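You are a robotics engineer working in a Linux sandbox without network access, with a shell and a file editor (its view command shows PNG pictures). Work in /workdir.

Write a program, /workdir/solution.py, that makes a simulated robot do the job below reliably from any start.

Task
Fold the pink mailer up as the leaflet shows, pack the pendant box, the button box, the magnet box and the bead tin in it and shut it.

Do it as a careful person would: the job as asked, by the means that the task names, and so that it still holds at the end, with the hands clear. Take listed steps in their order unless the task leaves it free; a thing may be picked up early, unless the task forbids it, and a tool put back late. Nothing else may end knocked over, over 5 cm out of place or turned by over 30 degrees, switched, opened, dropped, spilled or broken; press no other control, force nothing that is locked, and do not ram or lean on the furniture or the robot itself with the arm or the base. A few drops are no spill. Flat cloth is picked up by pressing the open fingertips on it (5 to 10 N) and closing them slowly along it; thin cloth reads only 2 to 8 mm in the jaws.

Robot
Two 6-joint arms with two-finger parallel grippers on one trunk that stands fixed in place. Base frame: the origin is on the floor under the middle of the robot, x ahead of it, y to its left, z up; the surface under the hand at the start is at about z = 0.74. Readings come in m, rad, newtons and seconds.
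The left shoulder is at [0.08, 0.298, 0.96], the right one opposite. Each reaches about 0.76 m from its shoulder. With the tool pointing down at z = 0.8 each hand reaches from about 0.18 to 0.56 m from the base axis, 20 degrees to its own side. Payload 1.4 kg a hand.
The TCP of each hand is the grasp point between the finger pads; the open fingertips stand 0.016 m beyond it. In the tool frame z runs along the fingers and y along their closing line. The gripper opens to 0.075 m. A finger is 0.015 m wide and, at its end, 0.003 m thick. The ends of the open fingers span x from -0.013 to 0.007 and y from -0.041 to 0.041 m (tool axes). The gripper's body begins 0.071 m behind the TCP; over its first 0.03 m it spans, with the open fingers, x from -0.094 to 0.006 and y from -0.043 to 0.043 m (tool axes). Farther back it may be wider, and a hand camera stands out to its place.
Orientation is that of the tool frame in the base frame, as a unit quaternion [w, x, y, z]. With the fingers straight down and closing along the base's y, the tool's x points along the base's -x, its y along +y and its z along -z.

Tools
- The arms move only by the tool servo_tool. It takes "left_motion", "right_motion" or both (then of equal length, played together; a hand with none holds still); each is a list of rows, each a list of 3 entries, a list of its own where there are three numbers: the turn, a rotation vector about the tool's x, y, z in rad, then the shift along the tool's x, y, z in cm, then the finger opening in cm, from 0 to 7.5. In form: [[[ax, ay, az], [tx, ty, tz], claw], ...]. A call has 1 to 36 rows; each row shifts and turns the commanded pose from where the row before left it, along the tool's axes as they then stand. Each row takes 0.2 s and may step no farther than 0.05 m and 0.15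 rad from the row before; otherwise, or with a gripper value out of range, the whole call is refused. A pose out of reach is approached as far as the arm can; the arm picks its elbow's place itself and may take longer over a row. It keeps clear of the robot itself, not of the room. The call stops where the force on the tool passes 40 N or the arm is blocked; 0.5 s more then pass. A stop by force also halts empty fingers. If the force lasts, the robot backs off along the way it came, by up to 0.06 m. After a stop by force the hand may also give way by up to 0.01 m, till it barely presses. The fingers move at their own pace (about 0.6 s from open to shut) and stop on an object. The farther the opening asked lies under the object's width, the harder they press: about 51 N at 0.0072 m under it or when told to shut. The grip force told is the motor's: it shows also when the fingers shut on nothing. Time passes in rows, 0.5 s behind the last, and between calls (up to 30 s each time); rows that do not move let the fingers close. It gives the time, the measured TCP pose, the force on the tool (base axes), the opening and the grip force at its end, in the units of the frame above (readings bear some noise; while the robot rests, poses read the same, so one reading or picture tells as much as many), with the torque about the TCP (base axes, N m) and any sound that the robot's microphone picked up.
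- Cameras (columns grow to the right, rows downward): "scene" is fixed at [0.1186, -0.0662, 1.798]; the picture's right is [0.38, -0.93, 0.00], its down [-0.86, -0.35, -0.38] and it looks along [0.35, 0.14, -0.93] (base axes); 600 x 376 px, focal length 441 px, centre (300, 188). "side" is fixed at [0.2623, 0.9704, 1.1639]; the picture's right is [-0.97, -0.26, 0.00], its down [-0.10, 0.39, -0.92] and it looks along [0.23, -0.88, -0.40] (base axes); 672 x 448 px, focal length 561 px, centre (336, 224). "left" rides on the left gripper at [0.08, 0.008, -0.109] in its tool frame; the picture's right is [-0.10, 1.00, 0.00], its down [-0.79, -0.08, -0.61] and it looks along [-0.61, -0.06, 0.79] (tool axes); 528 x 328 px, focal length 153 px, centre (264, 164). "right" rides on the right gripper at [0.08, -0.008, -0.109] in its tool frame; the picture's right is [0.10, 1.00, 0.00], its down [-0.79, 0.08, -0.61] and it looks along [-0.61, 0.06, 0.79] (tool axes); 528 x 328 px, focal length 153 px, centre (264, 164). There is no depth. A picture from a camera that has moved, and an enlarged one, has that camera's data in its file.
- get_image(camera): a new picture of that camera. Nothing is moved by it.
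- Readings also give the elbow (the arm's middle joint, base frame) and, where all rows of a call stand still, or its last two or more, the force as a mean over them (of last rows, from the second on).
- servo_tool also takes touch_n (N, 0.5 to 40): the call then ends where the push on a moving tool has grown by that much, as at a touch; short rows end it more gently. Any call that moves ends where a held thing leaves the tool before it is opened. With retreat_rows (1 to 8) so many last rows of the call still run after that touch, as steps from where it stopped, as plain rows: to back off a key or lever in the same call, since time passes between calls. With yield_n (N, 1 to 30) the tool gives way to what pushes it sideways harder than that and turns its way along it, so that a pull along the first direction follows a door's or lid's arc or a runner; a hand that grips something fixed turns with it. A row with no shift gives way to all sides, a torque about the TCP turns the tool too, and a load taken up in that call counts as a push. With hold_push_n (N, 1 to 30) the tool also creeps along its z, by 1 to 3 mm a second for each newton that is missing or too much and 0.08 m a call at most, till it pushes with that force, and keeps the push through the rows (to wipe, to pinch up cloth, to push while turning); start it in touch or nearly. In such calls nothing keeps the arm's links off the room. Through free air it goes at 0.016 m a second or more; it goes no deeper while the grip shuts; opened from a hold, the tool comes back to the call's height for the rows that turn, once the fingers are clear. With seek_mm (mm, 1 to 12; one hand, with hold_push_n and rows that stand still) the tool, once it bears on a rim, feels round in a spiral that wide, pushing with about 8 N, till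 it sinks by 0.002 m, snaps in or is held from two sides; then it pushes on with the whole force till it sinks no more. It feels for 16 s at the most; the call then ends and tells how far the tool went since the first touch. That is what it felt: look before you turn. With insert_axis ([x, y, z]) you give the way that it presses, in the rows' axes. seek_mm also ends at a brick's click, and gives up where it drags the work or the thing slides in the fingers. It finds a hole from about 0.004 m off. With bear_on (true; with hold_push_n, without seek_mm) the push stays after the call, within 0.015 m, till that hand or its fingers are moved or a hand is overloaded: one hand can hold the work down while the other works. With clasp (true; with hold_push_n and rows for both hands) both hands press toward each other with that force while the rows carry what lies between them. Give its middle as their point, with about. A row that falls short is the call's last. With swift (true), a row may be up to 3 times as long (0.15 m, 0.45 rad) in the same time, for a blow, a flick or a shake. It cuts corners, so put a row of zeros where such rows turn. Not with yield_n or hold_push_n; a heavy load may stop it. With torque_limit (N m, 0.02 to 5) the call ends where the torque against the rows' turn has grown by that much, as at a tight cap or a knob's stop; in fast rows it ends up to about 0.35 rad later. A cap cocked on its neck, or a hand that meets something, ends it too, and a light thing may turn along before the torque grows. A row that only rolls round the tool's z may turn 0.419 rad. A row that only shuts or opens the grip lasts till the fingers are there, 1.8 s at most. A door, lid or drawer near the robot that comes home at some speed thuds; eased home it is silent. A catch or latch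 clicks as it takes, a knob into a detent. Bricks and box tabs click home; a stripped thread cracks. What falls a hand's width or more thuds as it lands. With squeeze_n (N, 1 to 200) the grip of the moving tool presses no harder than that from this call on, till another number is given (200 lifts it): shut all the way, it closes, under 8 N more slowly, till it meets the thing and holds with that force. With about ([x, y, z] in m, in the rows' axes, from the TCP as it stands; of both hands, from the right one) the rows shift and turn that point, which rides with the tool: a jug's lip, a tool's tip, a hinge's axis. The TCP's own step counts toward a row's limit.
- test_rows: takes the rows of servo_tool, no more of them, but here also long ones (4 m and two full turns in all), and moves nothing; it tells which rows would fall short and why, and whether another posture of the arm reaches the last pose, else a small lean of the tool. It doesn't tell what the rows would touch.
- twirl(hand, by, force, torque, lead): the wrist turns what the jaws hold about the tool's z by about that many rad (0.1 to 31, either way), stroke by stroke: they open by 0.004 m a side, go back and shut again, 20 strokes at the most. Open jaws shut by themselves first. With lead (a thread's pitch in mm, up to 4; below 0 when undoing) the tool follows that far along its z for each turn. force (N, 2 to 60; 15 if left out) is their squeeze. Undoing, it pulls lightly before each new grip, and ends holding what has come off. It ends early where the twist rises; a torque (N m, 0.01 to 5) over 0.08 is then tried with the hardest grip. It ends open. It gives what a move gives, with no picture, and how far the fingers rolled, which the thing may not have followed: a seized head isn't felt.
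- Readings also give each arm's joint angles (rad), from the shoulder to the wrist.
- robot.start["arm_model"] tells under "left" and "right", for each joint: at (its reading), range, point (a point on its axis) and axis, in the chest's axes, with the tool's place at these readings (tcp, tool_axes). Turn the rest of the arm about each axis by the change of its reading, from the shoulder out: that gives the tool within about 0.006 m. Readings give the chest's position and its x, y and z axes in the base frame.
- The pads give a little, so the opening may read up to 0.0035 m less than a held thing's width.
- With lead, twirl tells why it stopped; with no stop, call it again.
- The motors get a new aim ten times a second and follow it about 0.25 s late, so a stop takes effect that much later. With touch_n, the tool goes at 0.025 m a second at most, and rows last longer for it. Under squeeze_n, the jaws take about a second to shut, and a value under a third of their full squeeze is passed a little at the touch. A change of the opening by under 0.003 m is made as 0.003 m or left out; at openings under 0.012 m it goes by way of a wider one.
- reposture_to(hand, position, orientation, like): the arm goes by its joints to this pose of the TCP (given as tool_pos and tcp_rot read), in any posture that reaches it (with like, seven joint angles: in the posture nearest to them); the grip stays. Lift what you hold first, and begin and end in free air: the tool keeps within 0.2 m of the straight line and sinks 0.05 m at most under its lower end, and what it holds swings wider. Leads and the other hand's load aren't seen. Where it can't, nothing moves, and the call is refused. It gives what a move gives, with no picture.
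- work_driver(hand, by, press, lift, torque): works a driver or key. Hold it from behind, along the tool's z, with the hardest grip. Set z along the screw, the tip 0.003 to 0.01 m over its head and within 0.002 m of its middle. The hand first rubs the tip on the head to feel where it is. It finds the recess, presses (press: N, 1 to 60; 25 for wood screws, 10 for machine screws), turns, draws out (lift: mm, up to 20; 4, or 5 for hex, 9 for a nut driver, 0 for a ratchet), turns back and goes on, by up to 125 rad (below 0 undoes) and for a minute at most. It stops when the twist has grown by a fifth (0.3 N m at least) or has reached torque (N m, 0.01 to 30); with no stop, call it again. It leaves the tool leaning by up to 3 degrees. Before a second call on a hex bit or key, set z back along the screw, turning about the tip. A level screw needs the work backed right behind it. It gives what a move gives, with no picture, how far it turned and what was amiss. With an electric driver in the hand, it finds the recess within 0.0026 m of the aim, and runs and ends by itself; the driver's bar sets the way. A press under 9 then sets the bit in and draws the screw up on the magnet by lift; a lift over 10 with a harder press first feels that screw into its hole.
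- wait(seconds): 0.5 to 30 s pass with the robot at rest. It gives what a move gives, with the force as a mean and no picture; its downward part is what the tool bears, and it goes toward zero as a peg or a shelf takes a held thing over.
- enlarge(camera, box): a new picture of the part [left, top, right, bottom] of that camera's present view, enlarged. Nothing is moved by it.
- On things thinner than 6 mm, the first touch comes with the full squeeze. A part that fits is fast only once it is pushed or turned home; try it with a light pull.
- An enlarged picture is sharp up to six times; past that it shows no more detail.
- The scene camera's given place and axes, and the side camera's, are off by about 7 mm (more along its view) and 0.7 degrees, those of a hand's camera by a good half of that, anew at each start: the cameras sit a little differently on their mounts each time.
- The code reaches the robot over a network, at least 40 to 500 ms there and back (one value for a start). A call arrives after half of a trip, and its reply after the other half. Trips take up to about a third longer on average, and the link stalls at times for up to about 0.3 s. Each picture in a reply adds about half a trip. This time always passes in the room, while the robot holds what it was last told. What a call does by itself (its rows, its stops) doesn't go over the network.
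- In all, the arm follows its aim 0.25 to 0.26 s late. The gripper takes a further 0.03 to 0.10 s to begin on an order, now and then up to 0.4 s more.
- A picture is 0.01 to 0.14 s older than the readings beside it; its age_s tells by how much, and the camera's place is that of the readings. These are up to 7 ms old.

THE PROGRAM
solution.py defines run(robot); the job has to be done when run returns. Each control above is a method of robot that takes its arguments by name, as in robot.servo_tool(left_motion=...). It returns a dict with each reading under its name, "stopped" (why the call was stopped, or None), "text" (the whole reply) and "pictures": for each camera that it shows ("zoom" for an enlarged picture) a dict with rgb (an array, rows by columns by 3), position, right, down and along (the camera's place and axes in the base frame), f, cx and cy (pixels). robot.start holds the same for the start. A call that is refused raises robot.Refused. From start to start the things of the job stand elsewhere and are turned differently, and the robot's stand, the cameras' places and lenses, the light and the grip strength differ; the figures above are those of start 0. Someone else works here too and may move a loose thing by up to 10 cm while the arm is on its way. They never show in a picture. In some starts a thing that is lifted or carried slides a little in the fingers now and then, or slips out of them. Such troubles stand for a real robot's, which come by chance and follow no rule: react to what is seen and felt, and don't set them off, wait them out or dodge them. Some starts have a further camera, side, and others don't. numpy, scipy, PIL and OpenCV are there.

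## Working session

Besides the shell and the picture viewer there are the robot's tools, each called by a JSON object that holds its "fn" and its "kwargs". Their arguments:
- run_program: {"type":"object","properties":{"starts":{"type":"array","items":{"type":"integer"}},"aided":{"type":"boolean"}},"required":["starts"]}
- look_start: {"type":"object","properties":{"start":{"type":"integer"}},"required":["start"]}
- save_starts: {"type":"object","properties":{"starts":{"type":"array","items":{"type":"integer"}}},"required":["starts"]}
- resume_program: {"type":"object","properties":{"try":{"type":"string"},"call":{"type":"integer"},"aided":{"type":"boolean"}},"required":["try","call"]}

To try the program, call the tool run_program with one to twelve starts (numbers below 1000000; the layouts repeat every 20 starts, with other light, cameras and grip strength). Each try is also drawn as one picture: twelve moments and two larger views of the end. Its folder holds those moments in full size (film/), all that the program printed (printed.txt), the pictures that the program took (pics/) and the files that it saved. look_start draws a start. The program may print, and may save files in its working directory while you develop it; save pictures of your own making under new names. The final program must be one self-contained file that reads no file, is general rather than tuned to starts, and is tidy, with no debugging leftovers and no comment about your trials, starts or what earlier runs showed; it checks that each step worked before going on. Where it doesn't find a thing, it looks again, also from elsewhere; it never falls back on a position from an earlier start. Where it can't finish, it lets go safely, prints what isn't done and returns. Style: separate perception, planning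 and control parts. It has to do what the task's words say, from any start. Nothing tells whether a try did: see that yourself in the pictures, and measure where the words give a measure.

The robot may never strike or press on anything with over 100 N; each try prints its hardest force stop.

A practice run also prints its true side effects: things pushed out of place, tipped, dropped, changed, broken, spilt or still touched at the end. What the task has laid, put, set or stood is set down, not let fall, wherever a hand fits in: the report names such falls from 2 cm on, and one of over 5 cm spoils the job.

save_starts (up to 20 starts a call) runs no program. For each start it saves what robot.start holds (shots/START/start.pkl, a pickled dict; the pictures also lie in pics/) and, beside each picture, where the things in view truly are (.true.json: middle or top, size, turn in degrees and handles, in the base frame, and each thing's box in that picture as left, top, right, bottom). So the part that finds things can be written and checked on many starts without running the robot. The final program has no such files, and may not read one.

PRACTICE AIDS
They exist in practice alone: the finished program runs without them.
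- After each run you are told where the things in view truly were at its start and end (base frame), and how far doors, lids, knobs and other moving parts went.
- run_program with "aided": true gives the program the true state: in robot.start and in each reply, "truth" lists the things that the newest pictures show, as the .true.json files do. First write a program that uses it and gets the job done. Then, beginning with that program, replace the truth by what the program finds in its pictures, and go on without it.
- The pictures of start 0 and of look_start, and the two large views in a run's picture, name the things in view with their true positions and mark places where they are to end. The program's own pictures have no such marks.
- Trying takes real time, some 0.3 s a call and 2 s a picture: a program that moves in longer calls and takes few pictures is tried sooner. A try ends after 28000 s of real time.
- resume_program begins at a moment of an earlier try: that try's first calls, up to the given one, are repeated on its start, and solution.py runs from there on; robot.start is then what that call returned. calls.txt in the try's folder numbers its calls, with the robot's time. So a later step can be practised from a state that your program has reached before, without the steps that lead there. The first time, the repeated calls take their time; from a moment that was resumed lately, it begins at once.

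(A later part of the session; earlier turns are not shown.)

{"fn": "run_program", "kwargs": {"starts": [2,4,6,9,10,11,14,19], "aided": true}}

```text
start 2: the program ran to its end; ended at 75 s after 115 calls; force stops 0; side effects: none; picture: runs/057_start2/film.png
truly, at the start (base frame, m): pink mailer middle [0.497, -0.066, 0.741], turned -36.0 degrees; pendant box middle [0.348, 0.298, 0.748], turned 89.0 degrees; pink mailer inside top [0.499, -0.063, 0.743], turned -36.0 degrees; button box middle [0.456, 0.28, 0.748], turned -98.0 degrees; magnet box middle [0.321, -0.323, 0.748], turned 168.0 degrees; bead tin middle [0.549, -0.307, 0.748], turned -94.0 degrees; pink mailer left inner wall middle [0.331, 0.054, 0.741], turned to 0.0 degrees (shut 90.0, open 0.0); pink mailer left wall top middle [0.364, 0.03, 0.741], turned to 0.0 degrees (shut 90.0, open 0.0); pink mailer left front ear middle [0.362, -0.077, 0.741], turned to -0.0 degrees (shut 90.0, open 0.0); pink mailer left outer wall middle [0.398, 0.006, 0.741], turned to -0.0 degrees (shut 90.0, open 0.0); pink mailer front wall middle [0.444, -0.139, 0.741], turned to -0.0 degrees (shut 90.0, open 0.0); pink mailer left back ear middle [0.466, 0.066, 0.741], turned to 0.0 degrees (shut 90.0, open 0.0); pink mailer right front ear middle [0.528, -0.198, 0.741], turned to -0.0 degrees (shut 90.0, open 0.0); pink mailer left lid wing middle [0.52, 0.136, 0.741], turned to 0.0 degrees (shut 90.0, open 0.0); pink mailer back wall middle [0.55, 0.007, 0.741], turned to -0.0 degrees (shut 90.0, open 0.0); pink mailer right outer wall middle [0.596, -0.138, 0.741], turned to -0.0 degrees (shut 90.0, open 0.0)
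truly, at the end (base frame, m): pink mailer middle [0.497, -0.066, 0.741], turned -36.0 degrees; pendant box middle [0.348, 0.298, 0.748], turned 89.0 degrees; pink mailer inside top [0.499, -0.063, 0.743], turned -36.0 degrees; button box middle [0.456, 0.28, 0.748], turned -98.0 degrees; magnet box middle [0.321, -0.323, 0.748], turned 168.0 degrees; bead tin middle [0.549, -0.307, 0.748], turned -94.0 degrees
truly, parts that move: pink mailer left inner wall turns from 90 (shut) to 0 (open) degrees: 0 at the start, 0 to 0 on the way, 0 at the end; pink mailer left wall top turns from 90 (shut) to 0 (open) degrees: 0 at the start, 0 to 0 on the way, 0 at the end; pink mailer left front ear turns from 90 (shut) to 0 (open) degrees: -0 at the start, -0 to -0 on the way, -0 at the end; pink mailer left outer wall turns from 90 (shut) to 0 (open) degrees: -0 at the start, -0 to -0 on the way, -0 at the end; pink mailer front wall turns from 90 (shut) to 0 (open) degrees: -0 at the start, -0 to -0 on the way, -0 at the end; pink mailer left back ear turns from 90 (shut) to 0 (open) degrees: 0 at the start, 0 to 0 on the way, 0 at the end; pink mailer right front ear turns from 90 (shut) to 0 (open) degrees: -0 at the start, -0 to -0 on the way, -0 at the end; pink mailer left lid wing turns from 90 (shut) to 0 (open) degrees: 0 at the start, 0 to 0 on the way, 0 at the end

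start 4: the program ran to its end; ended at 125 s after 129 calls; force stops 0; side effects: none; picture: runs/057_start4/film.png
truly, at the start (base frame, m): pink mailer middle [0.469, 0.158, 0.741], turned 146.0 degrees; pendant box middle [0.276, 0.398, 0.748], turned -75.0 degrees; pink mailer inside top [0.467, 0.155, 0.743], turned 146.0 degrees; button box middle [0.514, 0.508, 0.748], turned 72.0 degrees; magnet box middle [0.318, -0.232, 0.748], turned 157.0 degrees; bead tin middle [0.479, -0.243, 0.748], turned -100.0 degrees; pink mailer tuck flap middle [0.322, -0.06, 0.741], turned to -0.0 degrees (shut 90.0, open 0.0); pink mailer right wall top middle [0.333, 0.25, 0.741], turned to 0.0 degrees (shut 90.0, open 0.0); pink mailer right front ear middle [0.433, 0.289, 0.741], turned to -0.0 degrees (shut 90.0, open 0.0); pink mailer right inner wall middle [0.299, 0.272, 0.741], turned to 0.0 degrees (shut 90.0, open 0.0); pink mailer right outer wall middle [0.368, 0.226, 0.741], turned to -0.0 degrees (shut 90.0, open 0.0); pink mailer lid middle [0.369, 0.01, 0.741], turned to -0.0 degrees (shut 90.0, open 0.0); pink mailer right lid wing middle [0.287, 0.067, 0.741], turned to 0.0 degrees (shut 90.0, open 0.0); pink mailer right back ear middle [0.334, 0.142, 0.741], turned to 0.0 degrees (shut 90.0, open 0.0); pink mailer front wall middle [0.519, 0.232, 0.741], turned to -0.0 degrees (shut 90.0, open 0.0); pink mailer left lid wing middle [0.453, -0.045, 0.741], turned to 0.0 degrees (shut 90.0, open 0.0)
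truly, at the end (base frame, m): pink mailer middle [0.342, -0.001, 0.742], turned -90.0 degrees; pendant box middle [0.276, 0.398, 0.748], turned -75.0 degrees; pink mailer inside top [0.346, -0.001, 0.743], turned -90.0 degrees; button box middle [0.514, 0.508, 0.748], turned 72.0 degrees; magnet box middle [0.455, -0.383, 0.748], turned 130.0 degrees; bead tin middle [0.346, -0.402, 0.748], turned -129.0 degrees; pink mailer left inner wall middle [0.341, 0.203, 0.742], turned to 0.1 degrees (shut 90.0, open 0.0); pink mailer right inner wall middle [0.344, -0.206, 0.742], turned to -0.0 degrees (shut 90.0, open 0.0); pink mailer left wall top middle [0.341, 0.162, 0.742], turned to 0.4 degrees (shut 90.0, open 0.0); pink mailer right wall top middle [0.344, -0.165, 0.742], turned to 0.5 degrees (shut 90.0, open 0.0); pink mailer left outer wall middle [0.341, 0.121, 0.741], turned to 0.0 degrees (shut 90.0, open 0.0); pink mailer right outer wall middle [0.343, -0.123, 0.741], turned to -0.0 degrees (shut 90.0, open 0.0); pink mailer right front ear middle [0.255, -0.105, 0.742], turned to 0.3 degrees (shut 90.0, open 0.0); pink mailer left front ear middle [0.253, 0.101, 0.742], turned to 0.8 degrees (shut 90.0, open 0.0); pink mailer left back ear middle [0.43, 0.102, 0.742], turned to 0.2 degrees (shut 90.0, open 0.0); pink mailer right back ear middle [0.432, -0.103, 0.742], turned to 0.0 degrees (shut 90.0, open 0.0)
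truly, parts that move: pink mailer tuck flap turns from 90 (shut) to 0 (open) degrees: -0 at the start, -0 to 0.2 on the way, 0.2 at the end; pink mailer right wall top turns from 90 (shut) to 0 (open) degrees: 0 at the start, -0.1 to 0.5 on the way, 0.5 at the end; pink mailer right front ear turns from 90 (shut) to 0 (open) degrees: -0 at the start, -0 to 0.4 on the way, 0.3 at the end; pink mailer right inner wall turns from 90 (shut) to 0 (open) degrees: 0 at the start, -0.1 to 0 on the way, -0 at the end; pink mailer right outer wall turns from 90 (shut) to 0 (open) degrees: -0 at the start, -0.1 to 0.1 on the way, -0 at the end; pink mailer lid turns from 90 (shut) to 0 (open) degrees: -0 at the start, -0 to -0 on the way, 0 at the end; pink mailer right lid wing turns from 90 (shut) to 0 (open) degrees: 0 at the start, 0 to 0.3 on the way, 0.1 at the end; pink mailer right back ear turns from 90 (shut) to 0 (open) degrees: 0 at the start, 0 to 0.3 on the way, 0 at the end

start 6: the program ran to its end; ended at 139 s after 101 calls; force stops 0; side effects: none; picture: runs/057_start6/film.png
truly, at the start (base frame, m): pink mailer middle [0.338, -0.009, 0.741], turned -88.0 degrees; pendant box middle [0.331, 0.31, 0.748], turned -82.0 degrees; pink mailer inside top [0.342, -0.008, 0.743], turned -88.0 degrees; button box middle [0.439, 0.269, 0.748], turned 50.0 degrees; magnet box middle [0.295, -0.321, 0.748], turned 90.0 degrees; bead tin middle [0.217, -0.218, 0.748], turned -86.0 degrees; pink mailer right wall top middle [0.345, -0.172, 0.741], turned to 0.0 degrees (shut 90.0, open 0.0); pink mailer right inner wall middle [0.347, -0.213, 0.741], turned to 0.0 degrees (shut 90.0, open 0.0); pink mailer left outer wall middle [0.332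, 0.113, 0.741], turned to -0.0 degrees (shut 90.0, open 0.0); pink mailer left wall top middle [0.33, 0.155, 0.741], turned to 0.0 degrees (shut 90.0, open 0.0); pink mailer right outer wall middle [0.343, -0.13, 0.741], turned to -0.0 degrees (shut 90.0, open 0.0); pink mailer left front ear middle [0.245, 0.09, 0.741], turned to -0.0 degrees (shut 90.0, open 0.0); pink mailer left inner wall middle [0.329, 0.196, 0.741], turned to 0.0 degrees (shut 90.0, open 0.0); pink mailer right back ear middle [0.431, -0.107, 0.741], turned to 0.0 degrees (shut 90.0, open 0.0); pink mailer left back ear middle [0.422, 0.098, 0.741], turned to 0.0 degrees (shut 90.0, open 0.0); pink mailer right front ear middle [0.254, -0.115, 0.741], turned to -0.0 degrees (shut 90.0, open 0.0)
truly, at the end (base frame, m): pink mailer middle [0.338, -0.009, 0.741], turned -88.0 degrees; pendant box middle [0.331, 0.31, 0.748], turned -82.0 degrees; pink mailer inside top [0.342, -0.008, 0.743], turned -88.0 degrees; button box middle [0.439, 0.269, 0.748], turned 50.0 degrees; magnet box middle [0.295, -0.321, 0.748], turned 90.0 degrees; bead tin middle [0.217, -0.218, 0.748], turned -86.0 degrees; pink mailer right inner wall middle [0.347, -0.213, 0.741], turned to 0.0 degrees (shut 90.0, open 0.0); pink mailer left inner wall middle [0.329, 0.196, 0.741], turned to 0.0 degrees (shut 90.0, open 0.0); pink mailer right wall top middle [0.345, -0.172, 0.741], turned to 0.0 degrees (shut 90.0, open 0.0); pink mailer left wall top middle [0.33, 0.155, 0.741], turned to 0.0 degrees (shut 90.0, open 0.0); pink mailer right front ear middle [0.254, -0.115, 0.741], turned to -0.0 degrees (shut 90.0, open 0.0); pink mailer right outer wall middle [0.343, -0.13, 0.741], turned to -0.0 degrees (shut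 90.0, open 0.0); height gauge middle [0.3, -0.899, 0.785], turned -90.0 degrees; pink mailer left outer wall middle [0.332, 0.113, 0.741], turned to -0.0 degrees (shut 90.0, open 0.0)
truly, parts that move: pink mailer right wall top turns from 90 (shut) to 0 (open) degrees: 0 at the start, 0 to 0 on the way, 0 at the end; pink mailer right inner wall turns from 90 (shut) to 0 (open) degrees: 0 at the start, 0 to 0 on the way, 0 at the end; pink mailer left outer wall turns from 90 (shut) to 0 (open) degrees: -0 at the start, -0 to -0 on the way, -0 at the end; pink mailer left wall top turns from 90 (shut) to 0 (open) degrees: 0 at the start, 0 to 0 on the way, 0 at the end; pink mailer right outer wall turns from 90 (shut) to 0 (open) degrees: -0 at the start, -0 to -0 on the way, -0 at the end; pink mailer left front ear turns from 90 (shut) to 0 (open) degrees: -0 at the start, -0 to -0 on the way, -0 at the end; pink mailer left inner wall turns from 90 (shut) to 0 (open) degrees: 0 at the start, 0 to 0 on the way, 0 at the end; pink mailer right back ear turns from 90 (shut) to 0 (open) degrees: 0 at the start, 0 to 0 on the way, 0 at the end

start 9: the program ran to its end; ended at 113 s after 101 calls; force stops 0; side effects: none; picture: runs/057_start9/film.png
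truly, at the start (base frame, m): pink mailer middle [0.355, 0.094, 0.741], turned -88.0 degrees; pendant box middle [0.263, 0.366, 0.748], turned -143.0 degrees; pink mailer inside top [0.359, 0.095, 0.743], turned -88.0 degrees; button box middle [0.464, 0.319, 0.748], turned -152.0 degrees; magnet box middle [0.356, -0.23, 0.748], turned -170.0 degrees; bead tin middle [0.523, -0.25, 0.748], turned -69.0 degrees; pink mailer right front ear middle [0.27, -0.011, 0.741], turned to -0.0 degrees (shut 90.0, open 0.0); pink mailer right wall top middle [0.36, -0.069, 0.741], turned to 0.0 degrees (shut 90.0, open 0.0); pink mailer right outer wall middle [0.359, -0.027, 0.741], turned to -0.0 degrees (shut 90.0, open 0.0); pink mailer right inner wall middle [0.362, -0.11, 0.741], turned to 0.0 degrees (shut 90.0, open 0.0); pink mailer left front ear middle [0.263, 0.194, 0.741], turned to -0.0 degrees (shut 90.0, open 0.0); pink mailer front wall middle [0.265, 0.092, 0.741], turned to -0.0 degrees (shut 90.0, open 0.0); pink mailer left outer wall middle [0.351, 0.216, 0.741], turned to -0.0 degrees (shut 90.0, open 0.0); pink mailer left wall top middle [0.349, 0.258, 0.741], turned to 0.0 degrees (shut 90.0, open 0.0); pink mailer right back ear middle [0.447, -0.005, 0.741], turned to 0.0 degrees (shut 90.0, open 0.0); pink mailer left inner wall middle [0.348, 0.299, 0.741], turned to 0.0 degrees (shut 90.0, open 0.0)
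truly, at the end (base frame, m): pink mailer middle [0.338, 0.012, 0.742], turned -90.0 degrees; pendant box middle [0.445, 0.423, 0.748], turned -141.0 degrees; pink mailer inside top [0.342, 0.012, 0.743], turned -90.0 degrees; button box middle [0.541, 0.387, 0.748], turned -145.0 degrees; magnet box middle [0.452, -0.375, 0.748], turned 165.0 degrees; bead tin middle [0.349, -0.39, 0.748], turned -94.0 degrees; pink mailer left inner wall middle [0.338, 0.216, 0.742], turned to -0.0 degrees (shut 90.0, open 0.0); pink mailer right inner wall middle [0.338, -0.193, 0.742], turned to -0.0 degrees (shut 90.0, open 0.0); pink mailer left wall top middle [0.338, 0.175, 0.742], turned to 0.4 degrees (shut 90.0, open 0.0); pink mailer right wall top middle [0.338, -0.152, 0.742], turned to 0.5 degrees (shut 90.0, open 0.0); pink mailer left outer wall middle [0.338, 0.134, 0.741], turned to -0.0 degrees (shut 90.0, open 0.0); pink mailer right outer wall middle [0.338, -0.11, 0.741], turned to -0.0 degrees (shut 90.0, open 0.0); pink mailer left front ear middle [0.25, 0.114, 0.742], turned to 0.1 degrees (shut 90.0, open 0.0); pink mailer right front ear middle [0.25, -0.091, 0.742], turned to 0.1 degrees (shut 90.0, open 0.0); pink mailer left back ear middle [0.427, 0.114, 0.742], turned to 0.2 degrees (shut 90.0, open 0.0); pink mailer right back ear middle [0.427, -0.091, 0.742], turned to 0.0 degrees (shut 90.0, open 0.0)
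truly, parts that move: pink mailer right front ear turns from 90 (shut) to 0 (open) degrees: -0 at the start, -0 to 0.1 on the way, 0.1 at the end; pink mailer right wall top turns from 90 (shut) to 0 (open) degrees: 0 at the start, 0 to 0.5 on the way, 0.5 at the end; pink mailer right outer wall turns from 90 (shut) to 0 (open) degrees: -0 at the start, -0.1 to -0 on the way, -0 at the end; pink mailer right inner wall turns from 90 (shut) to 0 (open) degrees: 0 at the start, 0 to 0 on the way, -0 at the end; pink mailer left front ear turns from 90 (shut) to 0 (open) degrees: -0 at the start, -0 to 0.1 on the way, 0.1 at the end; pink mailer front wall turns from 90 (shut) to 0 (open) degrees: -0 at the start, -0 to -0 on the way, -0 at the end; pink mailer left outer wall turns from 90 (shut) to 0 (open) degrees: -0 at the start, -0 to -0 on the way, -0 at the end; pink mailer left wall top turns from 90 (shut) to 0 (open) degrees: 0 at the start, 0 to 0.4 on the way, 0.4 at the end

start 10: the program ran to its end; ended at 127 s after 123 calls; force stops 0; side effects: none; picture: runs/057_start10/film.png
truly, at the start (base frame, m): pink mailer middle [0.457, -0.012, 0.741], turned -69.0 degrees; pendant box middle [0.395, 0.279, 0.748], turned -52.0 degrees; pink mailer inside top [0.461, -0.011, 0.743], turned -69.0 degrees; button box middle [0.541, 0.277, 0.748], turned -139.0 degrees; magnet box middle [0.673, -0.22, 0.748], turned -70.0 degrees; bead tin middle [0.489, -0.35, 0.748], turned -11.0 degrees; pink mailer right front ear middle [0.411, -0.14, 0.741], turned to -0.0 degrees (shut 90.0, open 0.0); pink mailer front wall middle [0.373, -0.044, 0.741], turned to -0.0 degrees (shut 90.0, open 0.0); pink mailer right outer wall middle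 [0.5, -0.127, 0.741], turned to -0.0 degrees (shut 90.0, open 0.0); pink mailer right wall top middle [0.515, -0.166, 0.741], turned to 0.0 degrees (shut 90.0, open 0.0); pink mailer right inner wall middle [0.53, -0.204, 0.741], turned to 0.0 degrees (shut 90.0, open 0.0); pink mailer left front ear middle [0.338, 0.053, 0.741], turned to -0.0 degrees (shut 90.0, open 0.0); pink mailer right back ear middle [0.576, -0.077, 0.741], turned to 0.0 degrees (shut 90.0, open 0.0); pink mailer back wall middle [0.542, 0.019, 0.741], turned to -0.0 degrees (shut 90.0, open 0.0); pink mailer left outer wall middle [0.414, 0.102, 0.741], turned to -0.0 degrees (shut 90.0, open 0.0); pink mailer left wall top middle [0.399, 0.141, 0.741], turned to 0.0 degrees (shut 90.0, open 0.0)
truly, at the end (base frame, m): pink mailer middle [0.365, -0.002, 0.741], turned -87.0 degrees; pendant box middle [0.425, 0.381, 0.748], turned -36.0 degrees; pink mailer inside top [0.369, -0.002, 0.743], turned -87.0 degrees; button box middle [0.394, 0.476, 0.748], turned -109.0 degrees; magnet box middle [0.384, -0.396, 0.748], turned -93.0 degrees; bead tin middle [0.485, -0.371, 0.748], turned 39.0 degrees; pink mailer left inner wall middle [0.355, 0.202, 0.742], turned to 0.2 degrees (shut 90.0, open 0.0); pink mailer right inner wall middle [0.374, -0.207, 0.742], turned to -0.1 degrees (shut 90.0, open 0.0); pink mailer left wall top middle [0.357, 0.162, 0.742], turned to 0.4 degrees (shut 90.0, open 0.0); pink mailer right wall top middle [0.372, -0.166, 0.742], turned to 0.4 degrees (shut 90.0, open 0.0); pink mailer right outer wall middle [0.37, -0.124, 0.741], turned to -0.0 degrees (shut 90.0, open 0.0); pink mailer left outer wall middle [0.359, 0.12, 0.741], turned to 0.0 degrees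 (shut 90.0, open 0.0); pink mailer right front ear middle [0.281, -0.109, 0.742], turned to 0.0 degrees (shut 90.0, open 0.0); pink mailer left front ear middle [0.271, 0.097, 0.742], turned to 0.0 degrees (shut 90.0, open 0.0); pink mailer left back ear middle [0.448, 0.105, 0.742], turned to 0.0 degrees (shut 90.0, open 0.0); pink mailer right back ear middle [0.458, -0.101, 0.742], turned to 0.1 degrees (shut 90.0, open 0.0)
truly, parts that move: pink mailer right front ear turns from 90 (shut) to 0 (open) degrees: -0 at the start, -0 to 0.1 on the way, 0 at the end; pink mailer front wall turns from 90 (shut) to 0 (open) degrees: -0 at the start, -0 to 0.1 on the way, 0.1 at the end; pink mailer right outer wall turns from 90 (shut) to 0 (open) degrees: -0 at the start, -0 to -0 on the way, -0 at the end; pink mailer right wall top turns from 90 (shut) to 0 (open) degrees: 0 at the start, 0 to 0.5 on the way, 0.4 at the end; pink mailer right inner wall turns from 90 (shut) to 0 (open) degrees: 0 at the start, -0.1 to 0 on the way, -0.1 at the end; pink mailer left front ear turns from 90 (shut) to 0 (open) degrees: -0 at the start, -0 to -0 on the way, 0 at the end; pink mailer right back ear turns from 90 (shut) to 0 (open) degrees: 0 at the start, 0 to 0.1 on the way, 0.1 at the end; pink mailer back wall turns from 90 (shut) to 0 (open) degrees: -0 at the start, -0 to -0 on the way, -0 at the end

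start 11: the program ran to its end; ended at 34 s after 36 calls; force stops 0; side effects: none; picture: runs/057_start11/film.png
truly, at the start (base frame, m): pink mailer middle [0.252, 0.054, 0.741], turned -68.0 degrees; pendant box middle [0.299, 0.359, 0.748], turned -22.0 degrees; pink mailer inside top [0.255, 0.056, 0.743], turned -68.0 degrees; button box middle [0.454, 0.33, 0.748], turned 1.0 degrees; magnet box middle [0.379, -0.221, 0.748], turned 41.0 degrees; bead tin middle [0.541, -0.109, 0.748], turned -10.0 degrees; pink mailer left lid wing middle [0.379, 0.213, 0.741], turned to 0.0 degrees (shut 90.0, open 0.0); pink mailer left back ear middle [0.296, 0.183, 0.741], turned to 0.0 degrees (shut 90.0, open 0.0); pink mailer right outer wall middle [0.297, -0.059, 0.741], turned to -0.0 degrees (shut 90.0, open 0.0); pink mailer right front ear middle [0.207, -0.074, 0.741], turned to -0.0 degrees (shut 90.0, open 0.0); pink mailer right wall top middle [0.312, -0.098, 0.741], turned to 0.0 degrees (shut 90.0, open 0.0); pink mailer left wall top middle [0.191, 0.207, 0.741], turned to 0.0 degrees (shut 90.0, open 0.0); pink mailer right back ear middle [0.372, -0.008, 0.741], turned to 0.0 degrees (shut 90.0, open 0.0); pink mailer left inner wall middle [0.176, 0.244, 0.741], turned to 0.0 degrees (shut 90.0, open 0.0); pink mailer right inner wall middle [0.327, -0.136, 0.741], turned to 0.0 degrees (shut 90.0, open 0.0); pink mailer front wall middle [0.168, 0.021, 0.741], turned to -0.0 degrees (shut 90.0, open 0.0)
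truly, at the end (base frame, m): pink mailer middle [0.252, 0.054, 0.741], turned -68.0 degrees; pendant box middle [0.299, 0.359, 0.748], turned -22.0 degrees; pink mailer inside top [0.255, 0.056, 0.743], turned -68.0 degrees; button box middle [0.454, 0.33, 0.748], turned 1.0 degrees; magnet box middle [0.379, -0.221, 0.748], turned 41.0 degrees; bead tin middle [0.541, -0.109, 0.748], turned -10.0 degrees; pink mailer left inner wall middle [0.176, 0.244, 0.741], turned to 0.0 degrees (shut 90.0, open 0.0); pink mailer left lid wing middle [0.379, 0.213, 0.741], turned to 0.0 degrees (shut 90.0, open 0.0); pink mailer left back ear middle [0.296, 0.183, 0.741], turned to 0.0 degrees (shut 90.0, open 0.0); pink mailer left wall top middle [0.191, 0.207, 0.741], turned to 0.0 degrees (shut 90.0, open 0.0); pink mailer left outer wall middle [0.206, 0.168, 0.741], turned to -0.0 degrees (shut 90.0, open 0.0); pink mailer lid middle [0.417, 0.12, 0.741], turned to -0.0 degrees (shut 90.0, open 0.0); pink mailer back wall middle [0.335, 0.088, 0.741], turned to -0.0 degrees (shut 90.0, open 0.0); pink mailer tuck flap middle [0.496, 0.152, 0.741], turned to -0.0 degrees (shut 90.0, open 0.0); pink mailer left front ear middle [0.131, 0.117, 0.741], turned to -0.0 degrees (shut 90.0, open 0.0); pink mailer front wall middle [0.168, 0.021, 0.741], turned to -0.0 degrees (shut 90.0, open 0.0)
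truly, parts that move: pink mailer left lid wing turns from 90 (shut) to 0 (open) degrees: 0 at the start, 0 to 0 on the way, 0 at the end; pink mailer left back ear turns from 90 (shut) to 0 (open) degrees: 0 at the start, 0 to 0 on the way, 0 at the end; pink mailer right outer wall turns from 90 (shut) to 0 (open) degrees: -0 at the start, -0 to -0 on the way, -0 at the end; pink mailer right front ear turns from 90 (shut) to 0 (open) degrees: -0 at the start, -0 to -0 on the way, -0 at the end; pink mailer right wall top turns from 90 (shut) to 0 (open) degrees: 0 at the start, 0 to 0 on the way, 0 at the end; pink mailer left wall top turns from 90 (shut) to 0 (open) degrees: 0 at the start, 0 to 0 on the way, 0 at the end; pink mailer right back ear turns from 90 (shut) to 0 (open) degrees: 0 at the start, 0 to 0 on the way, 0 at the end; pink mailer left inner wall turns from 90 (shut) to 0 (open) degrees: 0 at the start, 0 to 0 on the way, 0 at the end

start 14: the program ran to its end; ended at 113 s after 101 calls; force stops 1, the hardest at 40 N; side effects: none; picture: runs/057_start14/film.png
truly, at the start (base frame, m): pink mailer middle [0.445, 0.113, 0.741], turned -73.0 degrees; pendant box middle [0.557, 0.443, 0.748], turned -139.0 degrees; pink mailer inside top [0.449, 0.114, 0.743], turned -73.0 degrees; button box middle [0.466, 0.389, 0.748], turned -119.0 degrees; magnet box middle [0.689, -0.107, 0.748], turned -15.0 degrees; bead tin middle [0.463, -0.26, 0.748], turned -7.0 degrees; pink mailer right front ear middle [0.392, -0.012, 0.741], turned to -0.0 degrees (shut 90.0, open 0.0); pink mailer left front ear middle [0.33, 0.184, 0.741], turned to -0.0 degrees (shut 90.0, open 0.0); pink mailer left outer wall middle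 [0.409, 0.229, 0.741], turned to -0.0 degrees (shut 90.0, open 0.0); pink mailer left wall top middle [0.397, 0.269, 0.741], turned to 0.0 degrees (shut 90.0, open 0.0); pink mailer left inner wall middle [0.384, 0.308, 0.741], turned to 0.0 degrees (shut 90.0, open 0.0); pink mailer front wall middle [0.36, 0.086, 0.741], turned to -0.0 degrees (shut 90.0, open 0.0); pink mailer right wall top middle [0.494, -0.044, 0.741], turned to 0.0 degrees (shut 90.0, open 0.0); pink mailer right outer wall middle [0.482, -0.004, 0.741], turned to -0.0 degrees (shut 90.0, open 0.0); pink mailer right inner wall middle [0.506, -0.083, 0.741], turned to 0.0 degrees (shut 90.0, open 0.0); pink mailer left back ear middle [0.499, 0.237, 0.741], turned to 0.0 degrees (shut 90.0, open 0.0)
truly, at the end (base frame, m): pink mailer middle [0.332, 0.0, 0.742], turned -89.0 degrees; pendant box middle [0.557, 0.443, 0.748], turned -139.0 degrees; pink mailer inside top [0.336, 0.0, 0.743], turned -89.0 degrees; button box middle [0.466, 0.389, 0.748], turned -119.0 degrees; magnet box middle [0.424, -0.385, 0.748], turned -41.0 degrees; bead tin middle [0.326, -0.402, 0.748], turned -33.0 degrees; pink mailer left inner wall middle [0.33, 0.204, 0.742], turned to 0.3 degrees (shut 90.0, open 0.0); pink mailer right inner wall middle [0.334, -0.205, 0.742], turned to -0.1 degrees (shut 90.0, open 0.0); pink mailer left wall top middle [0.33, 0.164, 0.742], turned to 0.4 degrees (shut 90.0, open 0.0); pink mailer right wall top middle [0.333, -0.164, 0.742], turned to 0.4 degrees (shut 90.0, open 0.0); pink mailer left outer wall middle [0.331, 0.122, 0.741], turned to -0.0 degrees (shut 90.0, open 0.0); pink mailer right outer wall middle [0.333, -0.122, 0.741], turned to -0.0 degrees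 (shut 90.0, open 0.0); pink mailer left front ear middle [0.243, 0.102, 0.742], turned to 0.0 degrees (shut 90.0, open 0.0); pink mailer right front ear middle [0.244, -0.104, 0.742], turned to 0.2 degrees (shut 90.0, open 0.0); pink mailer left back ear middle [0.42, 0.103, 0.742], turned to 0.0 degrees (shut 90.0, open 0.0); pink mailer right back ear middle [0.421, -0.102, 0.742], turned to 0.2 degrees (shut 90.0, open 0.0)
truly, parts that move: pink mailer right front ear turns from 90 (shut) to 0 (open) degrees: -0 at the start, -0 to 0.2 on the way, 0.2 at the end; pink mailer left front ear turns from 90 (shut) to 0 (open) degrees: -0 at the start, -0 to -0 on the way, 0 at the end; pink mailer left outer wall turns from 90 (shut) to 0 (open) degrees: -0 at the start, -0.1 to -0 on the way, -0 at the end; pink mailer left wall top turns from 90 (shut) to 0 (open) degrees: 0 at the start, -0.3 to 0.4 on the way, 0.4 at the end; pink mailer left inner wall turns from 90 (shut) to 0 (open) degrees: 0 at the start, 0 to 0.4 on the way, 0.3 at the end; pink mailer front wall turns from 90 (shut) to 0 (open) degrees: -0 at the start, -0 to -0 on the way, -0 at the end; pink mailer right wall top turns from 90 (shut) to 0 (open) degrees: 0 at the start, 0 to 0.4 on the way, 0.4 at the end; pink mailer right outer wall turns from 90 (shut) to 0 (open) degrees: -0 at the start, -0.1 to -0 on the way, -0 at the end

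start 19: the program ran to its end; ended at 189 s after 134 calls; force stops 0; side effects: none; picture: runs/057_start19/film.png
truly, at the start (base frame, m): pink mailer middle [0.479, 0.053, 0.741], turned 123.0 degrees; pendant box middle [0.289, 0.254, 0.748], turned 78.0 degrees; pink mailer inside top [0.476, 0.051, 0.743], turned 123.0 degrees; button box middle [0.438, 0.367, 0.748], turned 40.0 degrees; magnet box middle [0.379, -0.226, 0.748], turned -54.0 degrees; bead tin middle [0.279, -0.307, 0.748], turned -95.0 degrees; pink mailer tuck flap middle [0.258, -0.09, 0.741], turned to -0.0 degrees (shut 90.0, open 0.0); pink mailer left lid wing middle [0.385, -0.128, 0.741], turned to 0.0 degrees (shut 90.0, open 0.0); pink mailer lid middle [0.329, -0.044, 0.741], turned to -0.0 degrees (shut 90.0, open 0.0); pink mailer left back ear middle [0.461, -0.081, 0.741], turned to 0.0 degrees (shut 90.0, open 0.0); pink mailer back wall middle [0.403, 0.004, 0.741], turned to -0.0 degrees (shut 90.0, open 0.0); pink mailer right lid wing middle [0.276, 0.041, 0.741], turned to 0.0 degrees (shut 90.0, open 0.0); pink mailer right back ear middle [0.349, 0.091, 0.741], turned to 0.0 degrees (shut 90.0, open 0.0); pink mailer right inner wall middle [0.368, 0.225, 0.741], turned to 0.0 degrees (shut 90.0, open 0.0); pink mailer right wall top middle [0.39, 0.19, 0.741], turned to 0.0 degrees (shut 90.0, open 0.0); pink mailer right outer wall middle [0.413, 0.155, 0.741], turned to -0.0 degrees (shut 90.0, open 0.0)
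truly, at the end (base frame, m): pink mailer middle [0.338, -0.003, 0.742], turned -91.0 degrees; pendant box middle [0.522, 0.424, 0.748], turned 104.0 degrees; pink mailer inside top [0.342, -0.003, 0.743], turned -91.0 degrees; button box middle [0.438, 0.367, 0.748], turned 40.0 degrees; magnet box middle [0.449, -0.391, 0.748], turned -80.0 degrees; bead tin middle [0.343, -0.403, 0.748], turned -113.0 degrees; pink mailer left inner wall middle [0.342, 0.202, 0.742], turned to -0.1 degrees (shut 90.0, open 0.0); pink mailer right inner wall middle [0.334, -0.208, 0.742], turned to -0.0 degrees (shut 90.0, open 0.0); pink mailer left wall top middle [0.341, 0.161, 0.742], turned to 0.6 degrees (shut 90.0, open 0.0); pink mailer right wall top middle [0.335, -0.167, 0.742], turned to 0.4 degrees (shut 90.0, open 0.0); pink mailer left outer wall middle [0.34, 0.119, 0.741], turned to -0.0 degrees (shut 90.0, open 0.0); pink mailer right outer wall middle [0.336, -0.125, 0.742], turned to 0.0 degrees (shut 90.0, open 0.0); pink mailer left front ear middle [0.251, 0.102, 0.742], turned to 0.2 degrees (shut 90.0, open 0.0); pink mailer right front ear middle [0.247, -0.104, 0.742], turned to 0.3 degrees (shut 90.0, open 0.0); pink mailer left back ear middle [0.428, 0.098, 0.742], turned to 0.3 degrees (shut 90.0, open 0.0); pink mailer right back ear middle [0.424, -0.107, 0.742], turned to 0.1 degrees (shut 90.0, open 0.0)
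truly, parts that move: pink mailer tuck flap turns from 90 (shut) to 0 (open) degrees: -0 at the start, -0 to 0.3 on the way, 0.3 at the end; pink mailer left lid wing turns from 90 (shut) to 0 (open) degrees: 0 at the start, 0 to 0.2 on the way, 0.2 at the end; pink mailer lid turns from 90 (shut) to 0 (open) degrees: -0 at the start, -0 to -0 on the way, 0 at the end; pink mailer left back ear turns from 90 (shut) to 0 (open) degrees: 0 at the start, 0 to 0.3 on the way, 0.3 at the end; pink mailer back wall turns from 90 (shut) to 0 (open) degrees: -0 at the start, -0.1 to -0 on the way, -0 at the end; pink mailer right lid wing turns from 90 (shut) to 0 (open) degrees: 0 at the start, 0 to 0.3 on the way, 0.3 at the end; pink mailer right back ear turns from 90 (shut) to 0 (open) degrees: 0 at the start, -0.2 to 0.4 on the way, 0.1 at the end; pink mailer right inner wall turns from 90 (shut) to 0 (open) degrees: 0 at the start, -0.1 to 0 on the way, -0 at the end
```

```bash
cd /workdir; for s in 2 6 11; do echo "## $s"; cut -c1-170 runs/057_start$s/log.txt | grep -v "^ *\(\|[ -][0-9]\).*array" | tail -42; done
```

```text
## 2
   item 55 scene bea (549,-302,0) 0.33 0.29 0.18 1.00 miss [ 0.6 -1.1]
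   item 56 scene mag (678,614,2) 0.45 0.46 0.51 0.42 miss [-357.1 -936.7] -13
   item 57 scene pen (630,619,-84) 0.38 0.38 0.36 0.30 miss [-291.5 -321.1] -6
   item 58 scene but (682,651,-88) 0.43 0.43 0.39 0.40 miss [-234.5 -369.2] -9
   item 59 scene but (557,617,-86) 0.44 0.50 0.48 0.34 miss [-109.5 -334.6] -12
   item 62 left but (343,302,-90) 0.69 0.74 0.60 0.37 miss [104.  -19.8] -7
   item 66 scene mag (321,-322,80) 0.50 0.70 1.00 0.46 miss [ 0.  -0.6] -1
   item 67 scene pen (342,298,-90) 1.00 0.76 0.52 0.39 miss [-3.3  0. ] -0
   item 68 scene but (449,283,82) 0.60 1.00 0.19 0.38 miss [-2.2 -0.5] 0
   item 69 scene bea (549,-302,0) 0.33 0.29 0.18 1.00 miss [ 0.6 -1.1]
   item 70 scene mag (677,613,3) 0.49 0.47 0.52 0.42 miss [-356.1 -936.2] -14
   item 71 scene but (601,616,-87) 0.39 0.42 0.37 0.30 miss [-153.7 -333.9] -10
   item 72 scene but (682,650,-90) 0.42 0.44 0.38 0.40 miss [-234.5 -368.2] -7
   item 73 scene mag (557,613,90) 0.45 0.46 0.48 0.34 miss [-235.6 -935.6] -11
   item 76 left but (343,301,-92) 0.65 0.75 0.58 0.41 miss [104.  -19.3] -6
   item 80 scene mag (321,-322,80) 0.51 0.70 1.00 0.45 miss [ 0.  -0.6] -1
   item 81 scene pen (342,298,-90) 1.00 0.76 0.52 0.39 miss [-3.3  0. ] -0
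   item 82 scene but (449,283,82) 0.60 1.00 0.17 0.38 miss [-2.2 -0.5] 0
   item 83 scene bea (549,-302,0) 0.32 0.28 0.18 1.00 miss [ 0.6 -1.1]
   item 84 scene pen (681,619,-88) 0.51 0.47 0.50 0.43 miss [-342.2 -320.4] -2
   item 85 scene pen (601,619,-88) 0.43 0.38 0.37 0.31 miss [-262.  -321.1] -2
   item 86 scene but (682,653,-90) 0.42 0.45 0.40 0.40 miss [-234.5 -371.1] -7
   item 87 scene pen (558,619,-88) 0.50 0.47 0.49 0.37 miss [-218.8 -320.3] -2
   item 90 left but (343,302,-90) 0.62 0.75 0.59 0.38 miss [104.5 -19.8] -7
   item 94 scene mag (321,-322,80) 0.50 0.70 1.00 0.45 miss [ 0.  -0.6] -1
   item 95 scene pen (342,298,-90) 1.00 0.76 0.52 0.39 miss [-3.3  0. ] -0
   item 96 scene but (449,283,82) 0.60 1.00 0.18 0.38 miss [-2.2 -0.5] 0
   item 97 scene bea (549,-302,0) 0.33 0.30 0.15 1.00 miss [ 0.6 -1.2]
   item 98 scene pen (681,619,-88) 0.52 0.47 0.50 0.42 miss [-342.2 -320.4] -2
   item 99 scene mag (601,612,86) 0.36 0.37 0.40 0.33 miss [-279.3 -935.4] -7
   item 100 scene pen (681,653,-90) 0.45 0.42 0.37 0.40 miss [-341.8 -354.8] -0
   item 101 scene but (557,617,-86) 0.45 0.50 0.50 0.42 miss [-110.  -334.6] -12
   item 104 left but (343,300,-90) 0.67 0.72 0.60 0.42 miss [104.5 -18.3] -7
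   item 108 scene mag (321,-322,80) 0.50 0.70 1.00 0.48 miss [ 0.  -0.6] -1
   item 109 scene pen (342,298,-90) 1.00 0.76 0.53 0.39 miss [-3.3  0. ] -0
   item 110 scene but (449,283,82) 0.59 1.00 0.17 0.38 miss [-2.2 -0.5] 0
   item 111 scene bea (549,-302,0) 0.33 0.29 0.18 1.00 miss [ 0.6 -1.1]
   item 112 scene mag (678,613,-87) 0.47 0.47 0.52 0.42 miss [-356.6 -936.2] -14
   item 113 scene but (602,616,87) 0.42 0.44 0.38 0.31 miss [-155.2 -333.9] -4
   item 114 scene pen (681,653,-90) 0.44 0.42 0.40 0.40 miss [-341.7 -354.8] -0
   item 115 scene but (557,617,-87) 0.44 0.49 0.49 0.36 miss [-110.  -334.6] -10
FAILURE Failure('could not take hold of the pendant box') [('stages', 1749), ('clear_table', 1636), ('park', 1287), ('pick', 1250)]
## 6
   item 36 scene bea (218,-217,0) 0.30 0.42 0.38 1.00 miss [ 0.4 -2.5]
   item 37 scene mag (295,-319,0) 0.46 0.48 1.00 0.42 miss [ 2.8 -2.9] 0
   item 38 scene pen (333,306,-82) 0.97 0.74 0.54 0.36 miss [-3.2  3.1] 1
   item 39 scene but (440,265,51) 0.60 1.00 0.39 0.33 miss [-2.3  3. ] -1
   item 40 scene bea (808,510,0) 0.47 0.35 0.40 0.53 miss [-589.5 -730.1]
   item 41 scene pen (811,727,-40) 0.20 0.19 0.18 0.13 miss [-481.2 -418.2] -41
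   item 44 left but (333,310,-84) 0.68 0.76 0.62 0.40 miss [105.  -41.3] 44
   item 48 scene bea (218,-217,0) 0.30 0.42 0.38 1.00 miss [ 0.4 -2.5]
   item 49 scene mag (295,-319,-90) 0.46 0.48 1.00 0.42 miss [ 2.8 -2.9] 0
   item 50 scene pen (333,306,-82) 0.97 0.74 0.55 0.35 miss [-3.2  3.1] 1
   item 51 scene but (440,265,51) 0.60 1.00 0.39 0.33 miss [-2.3  3. ] -1
   item 52 scene bea (808,510,0) 0.46 0.35 0.41 0.54 miss [-589.5 -729.6]
   item 53 scene pen (812,727,-40) 0.20 0.19 0.19 0.12 miss [-482.7 -418.2] -41
   item 56 left but (332,310,-84) 0.63 0.78 0.62 0.53 miss [105.5 -41.8] 44
   item 60 scene bea (218,-217,0) 0.30 0.42 0.39 1.00 miss [ 0.4 -2.5]
   item 61 scene mag (295,-319,0) 0.46 0.48 1.00 0.41 miss [ 2.8 -2.9] 0
   item 62 scene pen (333,306,-82) 0.97 0.74 0.54 0.37 miss [-3.2  3.1] 1
   item 63 scene but (440,265,51) 0.60 1.00 0.40 0.33 miss [-2.3  3. ] -1
   item 64 scene bea (808,510,0) 0.46 0.35 0.41 0.53 miss [-589.5 -729.6]
   item 65 scene pen (811,740,52) 0.20 0.19 0.19 0.12 miss [-481.2 -431.2] -44
   item 68 left but (332,310,-82) 0.66 0.77 0.58 0.44 miss [105.5 -41.8] 43
   item 72 scene bea (218,-217,0) 0.30 0.42 0.38 1.00 miss [ 0.4 -2.5]
   item 73 scene mag (295,-319,-90) 0.46 0.48 1.00 0.42 miss [ 2.8 -2.9] 0
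   item 74 scene pen (333,306,-82) 0.97 0.75 0.55 0.36 miss [-3.2  3.1] 1
   item 75 scene but (440,265,51) 0.59 1.00 0.39 0.33 miss [-2.3  3. ] -1
   item 76 scene bea (808,510,0) 0.47 0.35 0.41 0.54 miss [-589.5 -730.1]
   item 77 scene pen (812,727,-40) 0.20 0.20 0.20 0.13 miss [-482.7 -418.2] -41
   item 80 left but (333,310,-82) 0.63 0.76 0.60 0.39 miss [105.  -41.8] 43
   item 84 scene bea (218,-217,0) 0.30 0.43 0.38 1.00 miss [ 0.4 -2.5]
   item 85 scene mag (295,-319,0) 0.46 0.48 1.00 0.42 miss [ 2.8 -2.9] 0
   item 86 scene pen (333,306,-82) 0.97 0.74 0.55 0.37 miss [-3.2  3.1] 1
   item 87 scene but (440,265,51) 0.59 1.00 0.40 0.33 miss [-2.3  3. ] -1
   item 88 scene bea (808,510,0) 0.47 0.35 0.41 0.53 miss [-589.5 -730.1]
   item 89 scene pen (809,742,48) 0.20 0.19 0.19 0.12 miss [-479.7 -432.7] -40
   item 92 left but (332,310,-84) 0.64 0.78 0.58 0.43 miss [105.5 -41.3] 44
   item 96 scene bea (218,-217,0) 0.30 0.42 0.39 1.00 miss [ 0.4 -2.5]
   item 97 scene mag (295,-319,-90) 0.46 0.52 1.00 0.42 miss [ 2.8 -2.9] 0
   item 98 scene pen (333,306,-82) 0.97 0.74 0.55 0.36 miss [-3.2  3.1] 1
   item 99 scene but (440,265,51) 0.60 1.00 0.39 0.33 miss [-2.3  3. ] -1
   item 100 scene bea (808,510,0) 0.46 0.35 0.41 0.54 miss [-589.5 -729.6]
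   item 101 scene pen (812,727,-42) 0.20 0.19 0.19 0.12 miss [-482.2 -418.2] -40
FAILURE Failure('could not take hold of the pendant box') [('stages', 1749), ('clear_table', 1636), ('park', 1287), ('pick', 1250)]
## 11
== checkpoint cal call 0 t0
   see 5 (257,51,-68.6) sc 0.68 
   see 9 (259,50,-68.4) sc 0.67 
   see 13 (258,50,-68.3) sc 0.56 
   see 17 (259,50,-68.5) sc 0.65 
   see 21 (260,51,-68.5) sc 0.70 
== checkpoint clear call 21 t19
   item 24 scene pen (200,708,-80) 0.35 0.30 0.30 0.14 miss [ 109.5 -352.6] -33
   item 25 scene but (183,688,0) 0.51 0.54 0.41 0.37 miss [ 281.  -363.6] 0
   item 26 scene pen (307,354,-21) 0.97 0.73 0.49 0.35 miss [1.8 1.4] -2
   item 27 scene mag (385,-223,-50) 0.50 0.46 1.00 0.48 miss [-0.5 -2.1] -0
   item 28 scene pen (425,-557,87) 0.52 0.52 0.48 0.39 miss [-116.   912.2] -20
   item 29 scene but (488,-534,3) 0.32 0.36 0.35 0.35 miss [-23.5 859.3] -3
   item 30 scene pen (536,-557,90) 0.46 0.40 0.43 0.27 miss [-227.   912.2] -23
   item 31 scene but (462,324,0) 0.74 1.00 0.51 0.40 miss [2.2 0.6] 0
   item 32 scene bea (549,-113,0) 0.23 0.17 0.18 0.99 miss [-1.7 -2.1]
table 172.0 624.0
   item 35 left pen (304,355,-21) 0.78 0.59 0.65 0.46 miss [4.8 0.4] -2
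   [36] left hand out of reach, approached as far as the arm can: row 1 (row 1: the arm would meet the robot's body; short by 0.015 m and 0.0 rad)
FAILURE Failure("a move was stopped: hand out of reach, approached as far as the arm can: row 1 (row 1: the arm would meet the robot's body; short by 0.015 m and 0.0 rad)
```

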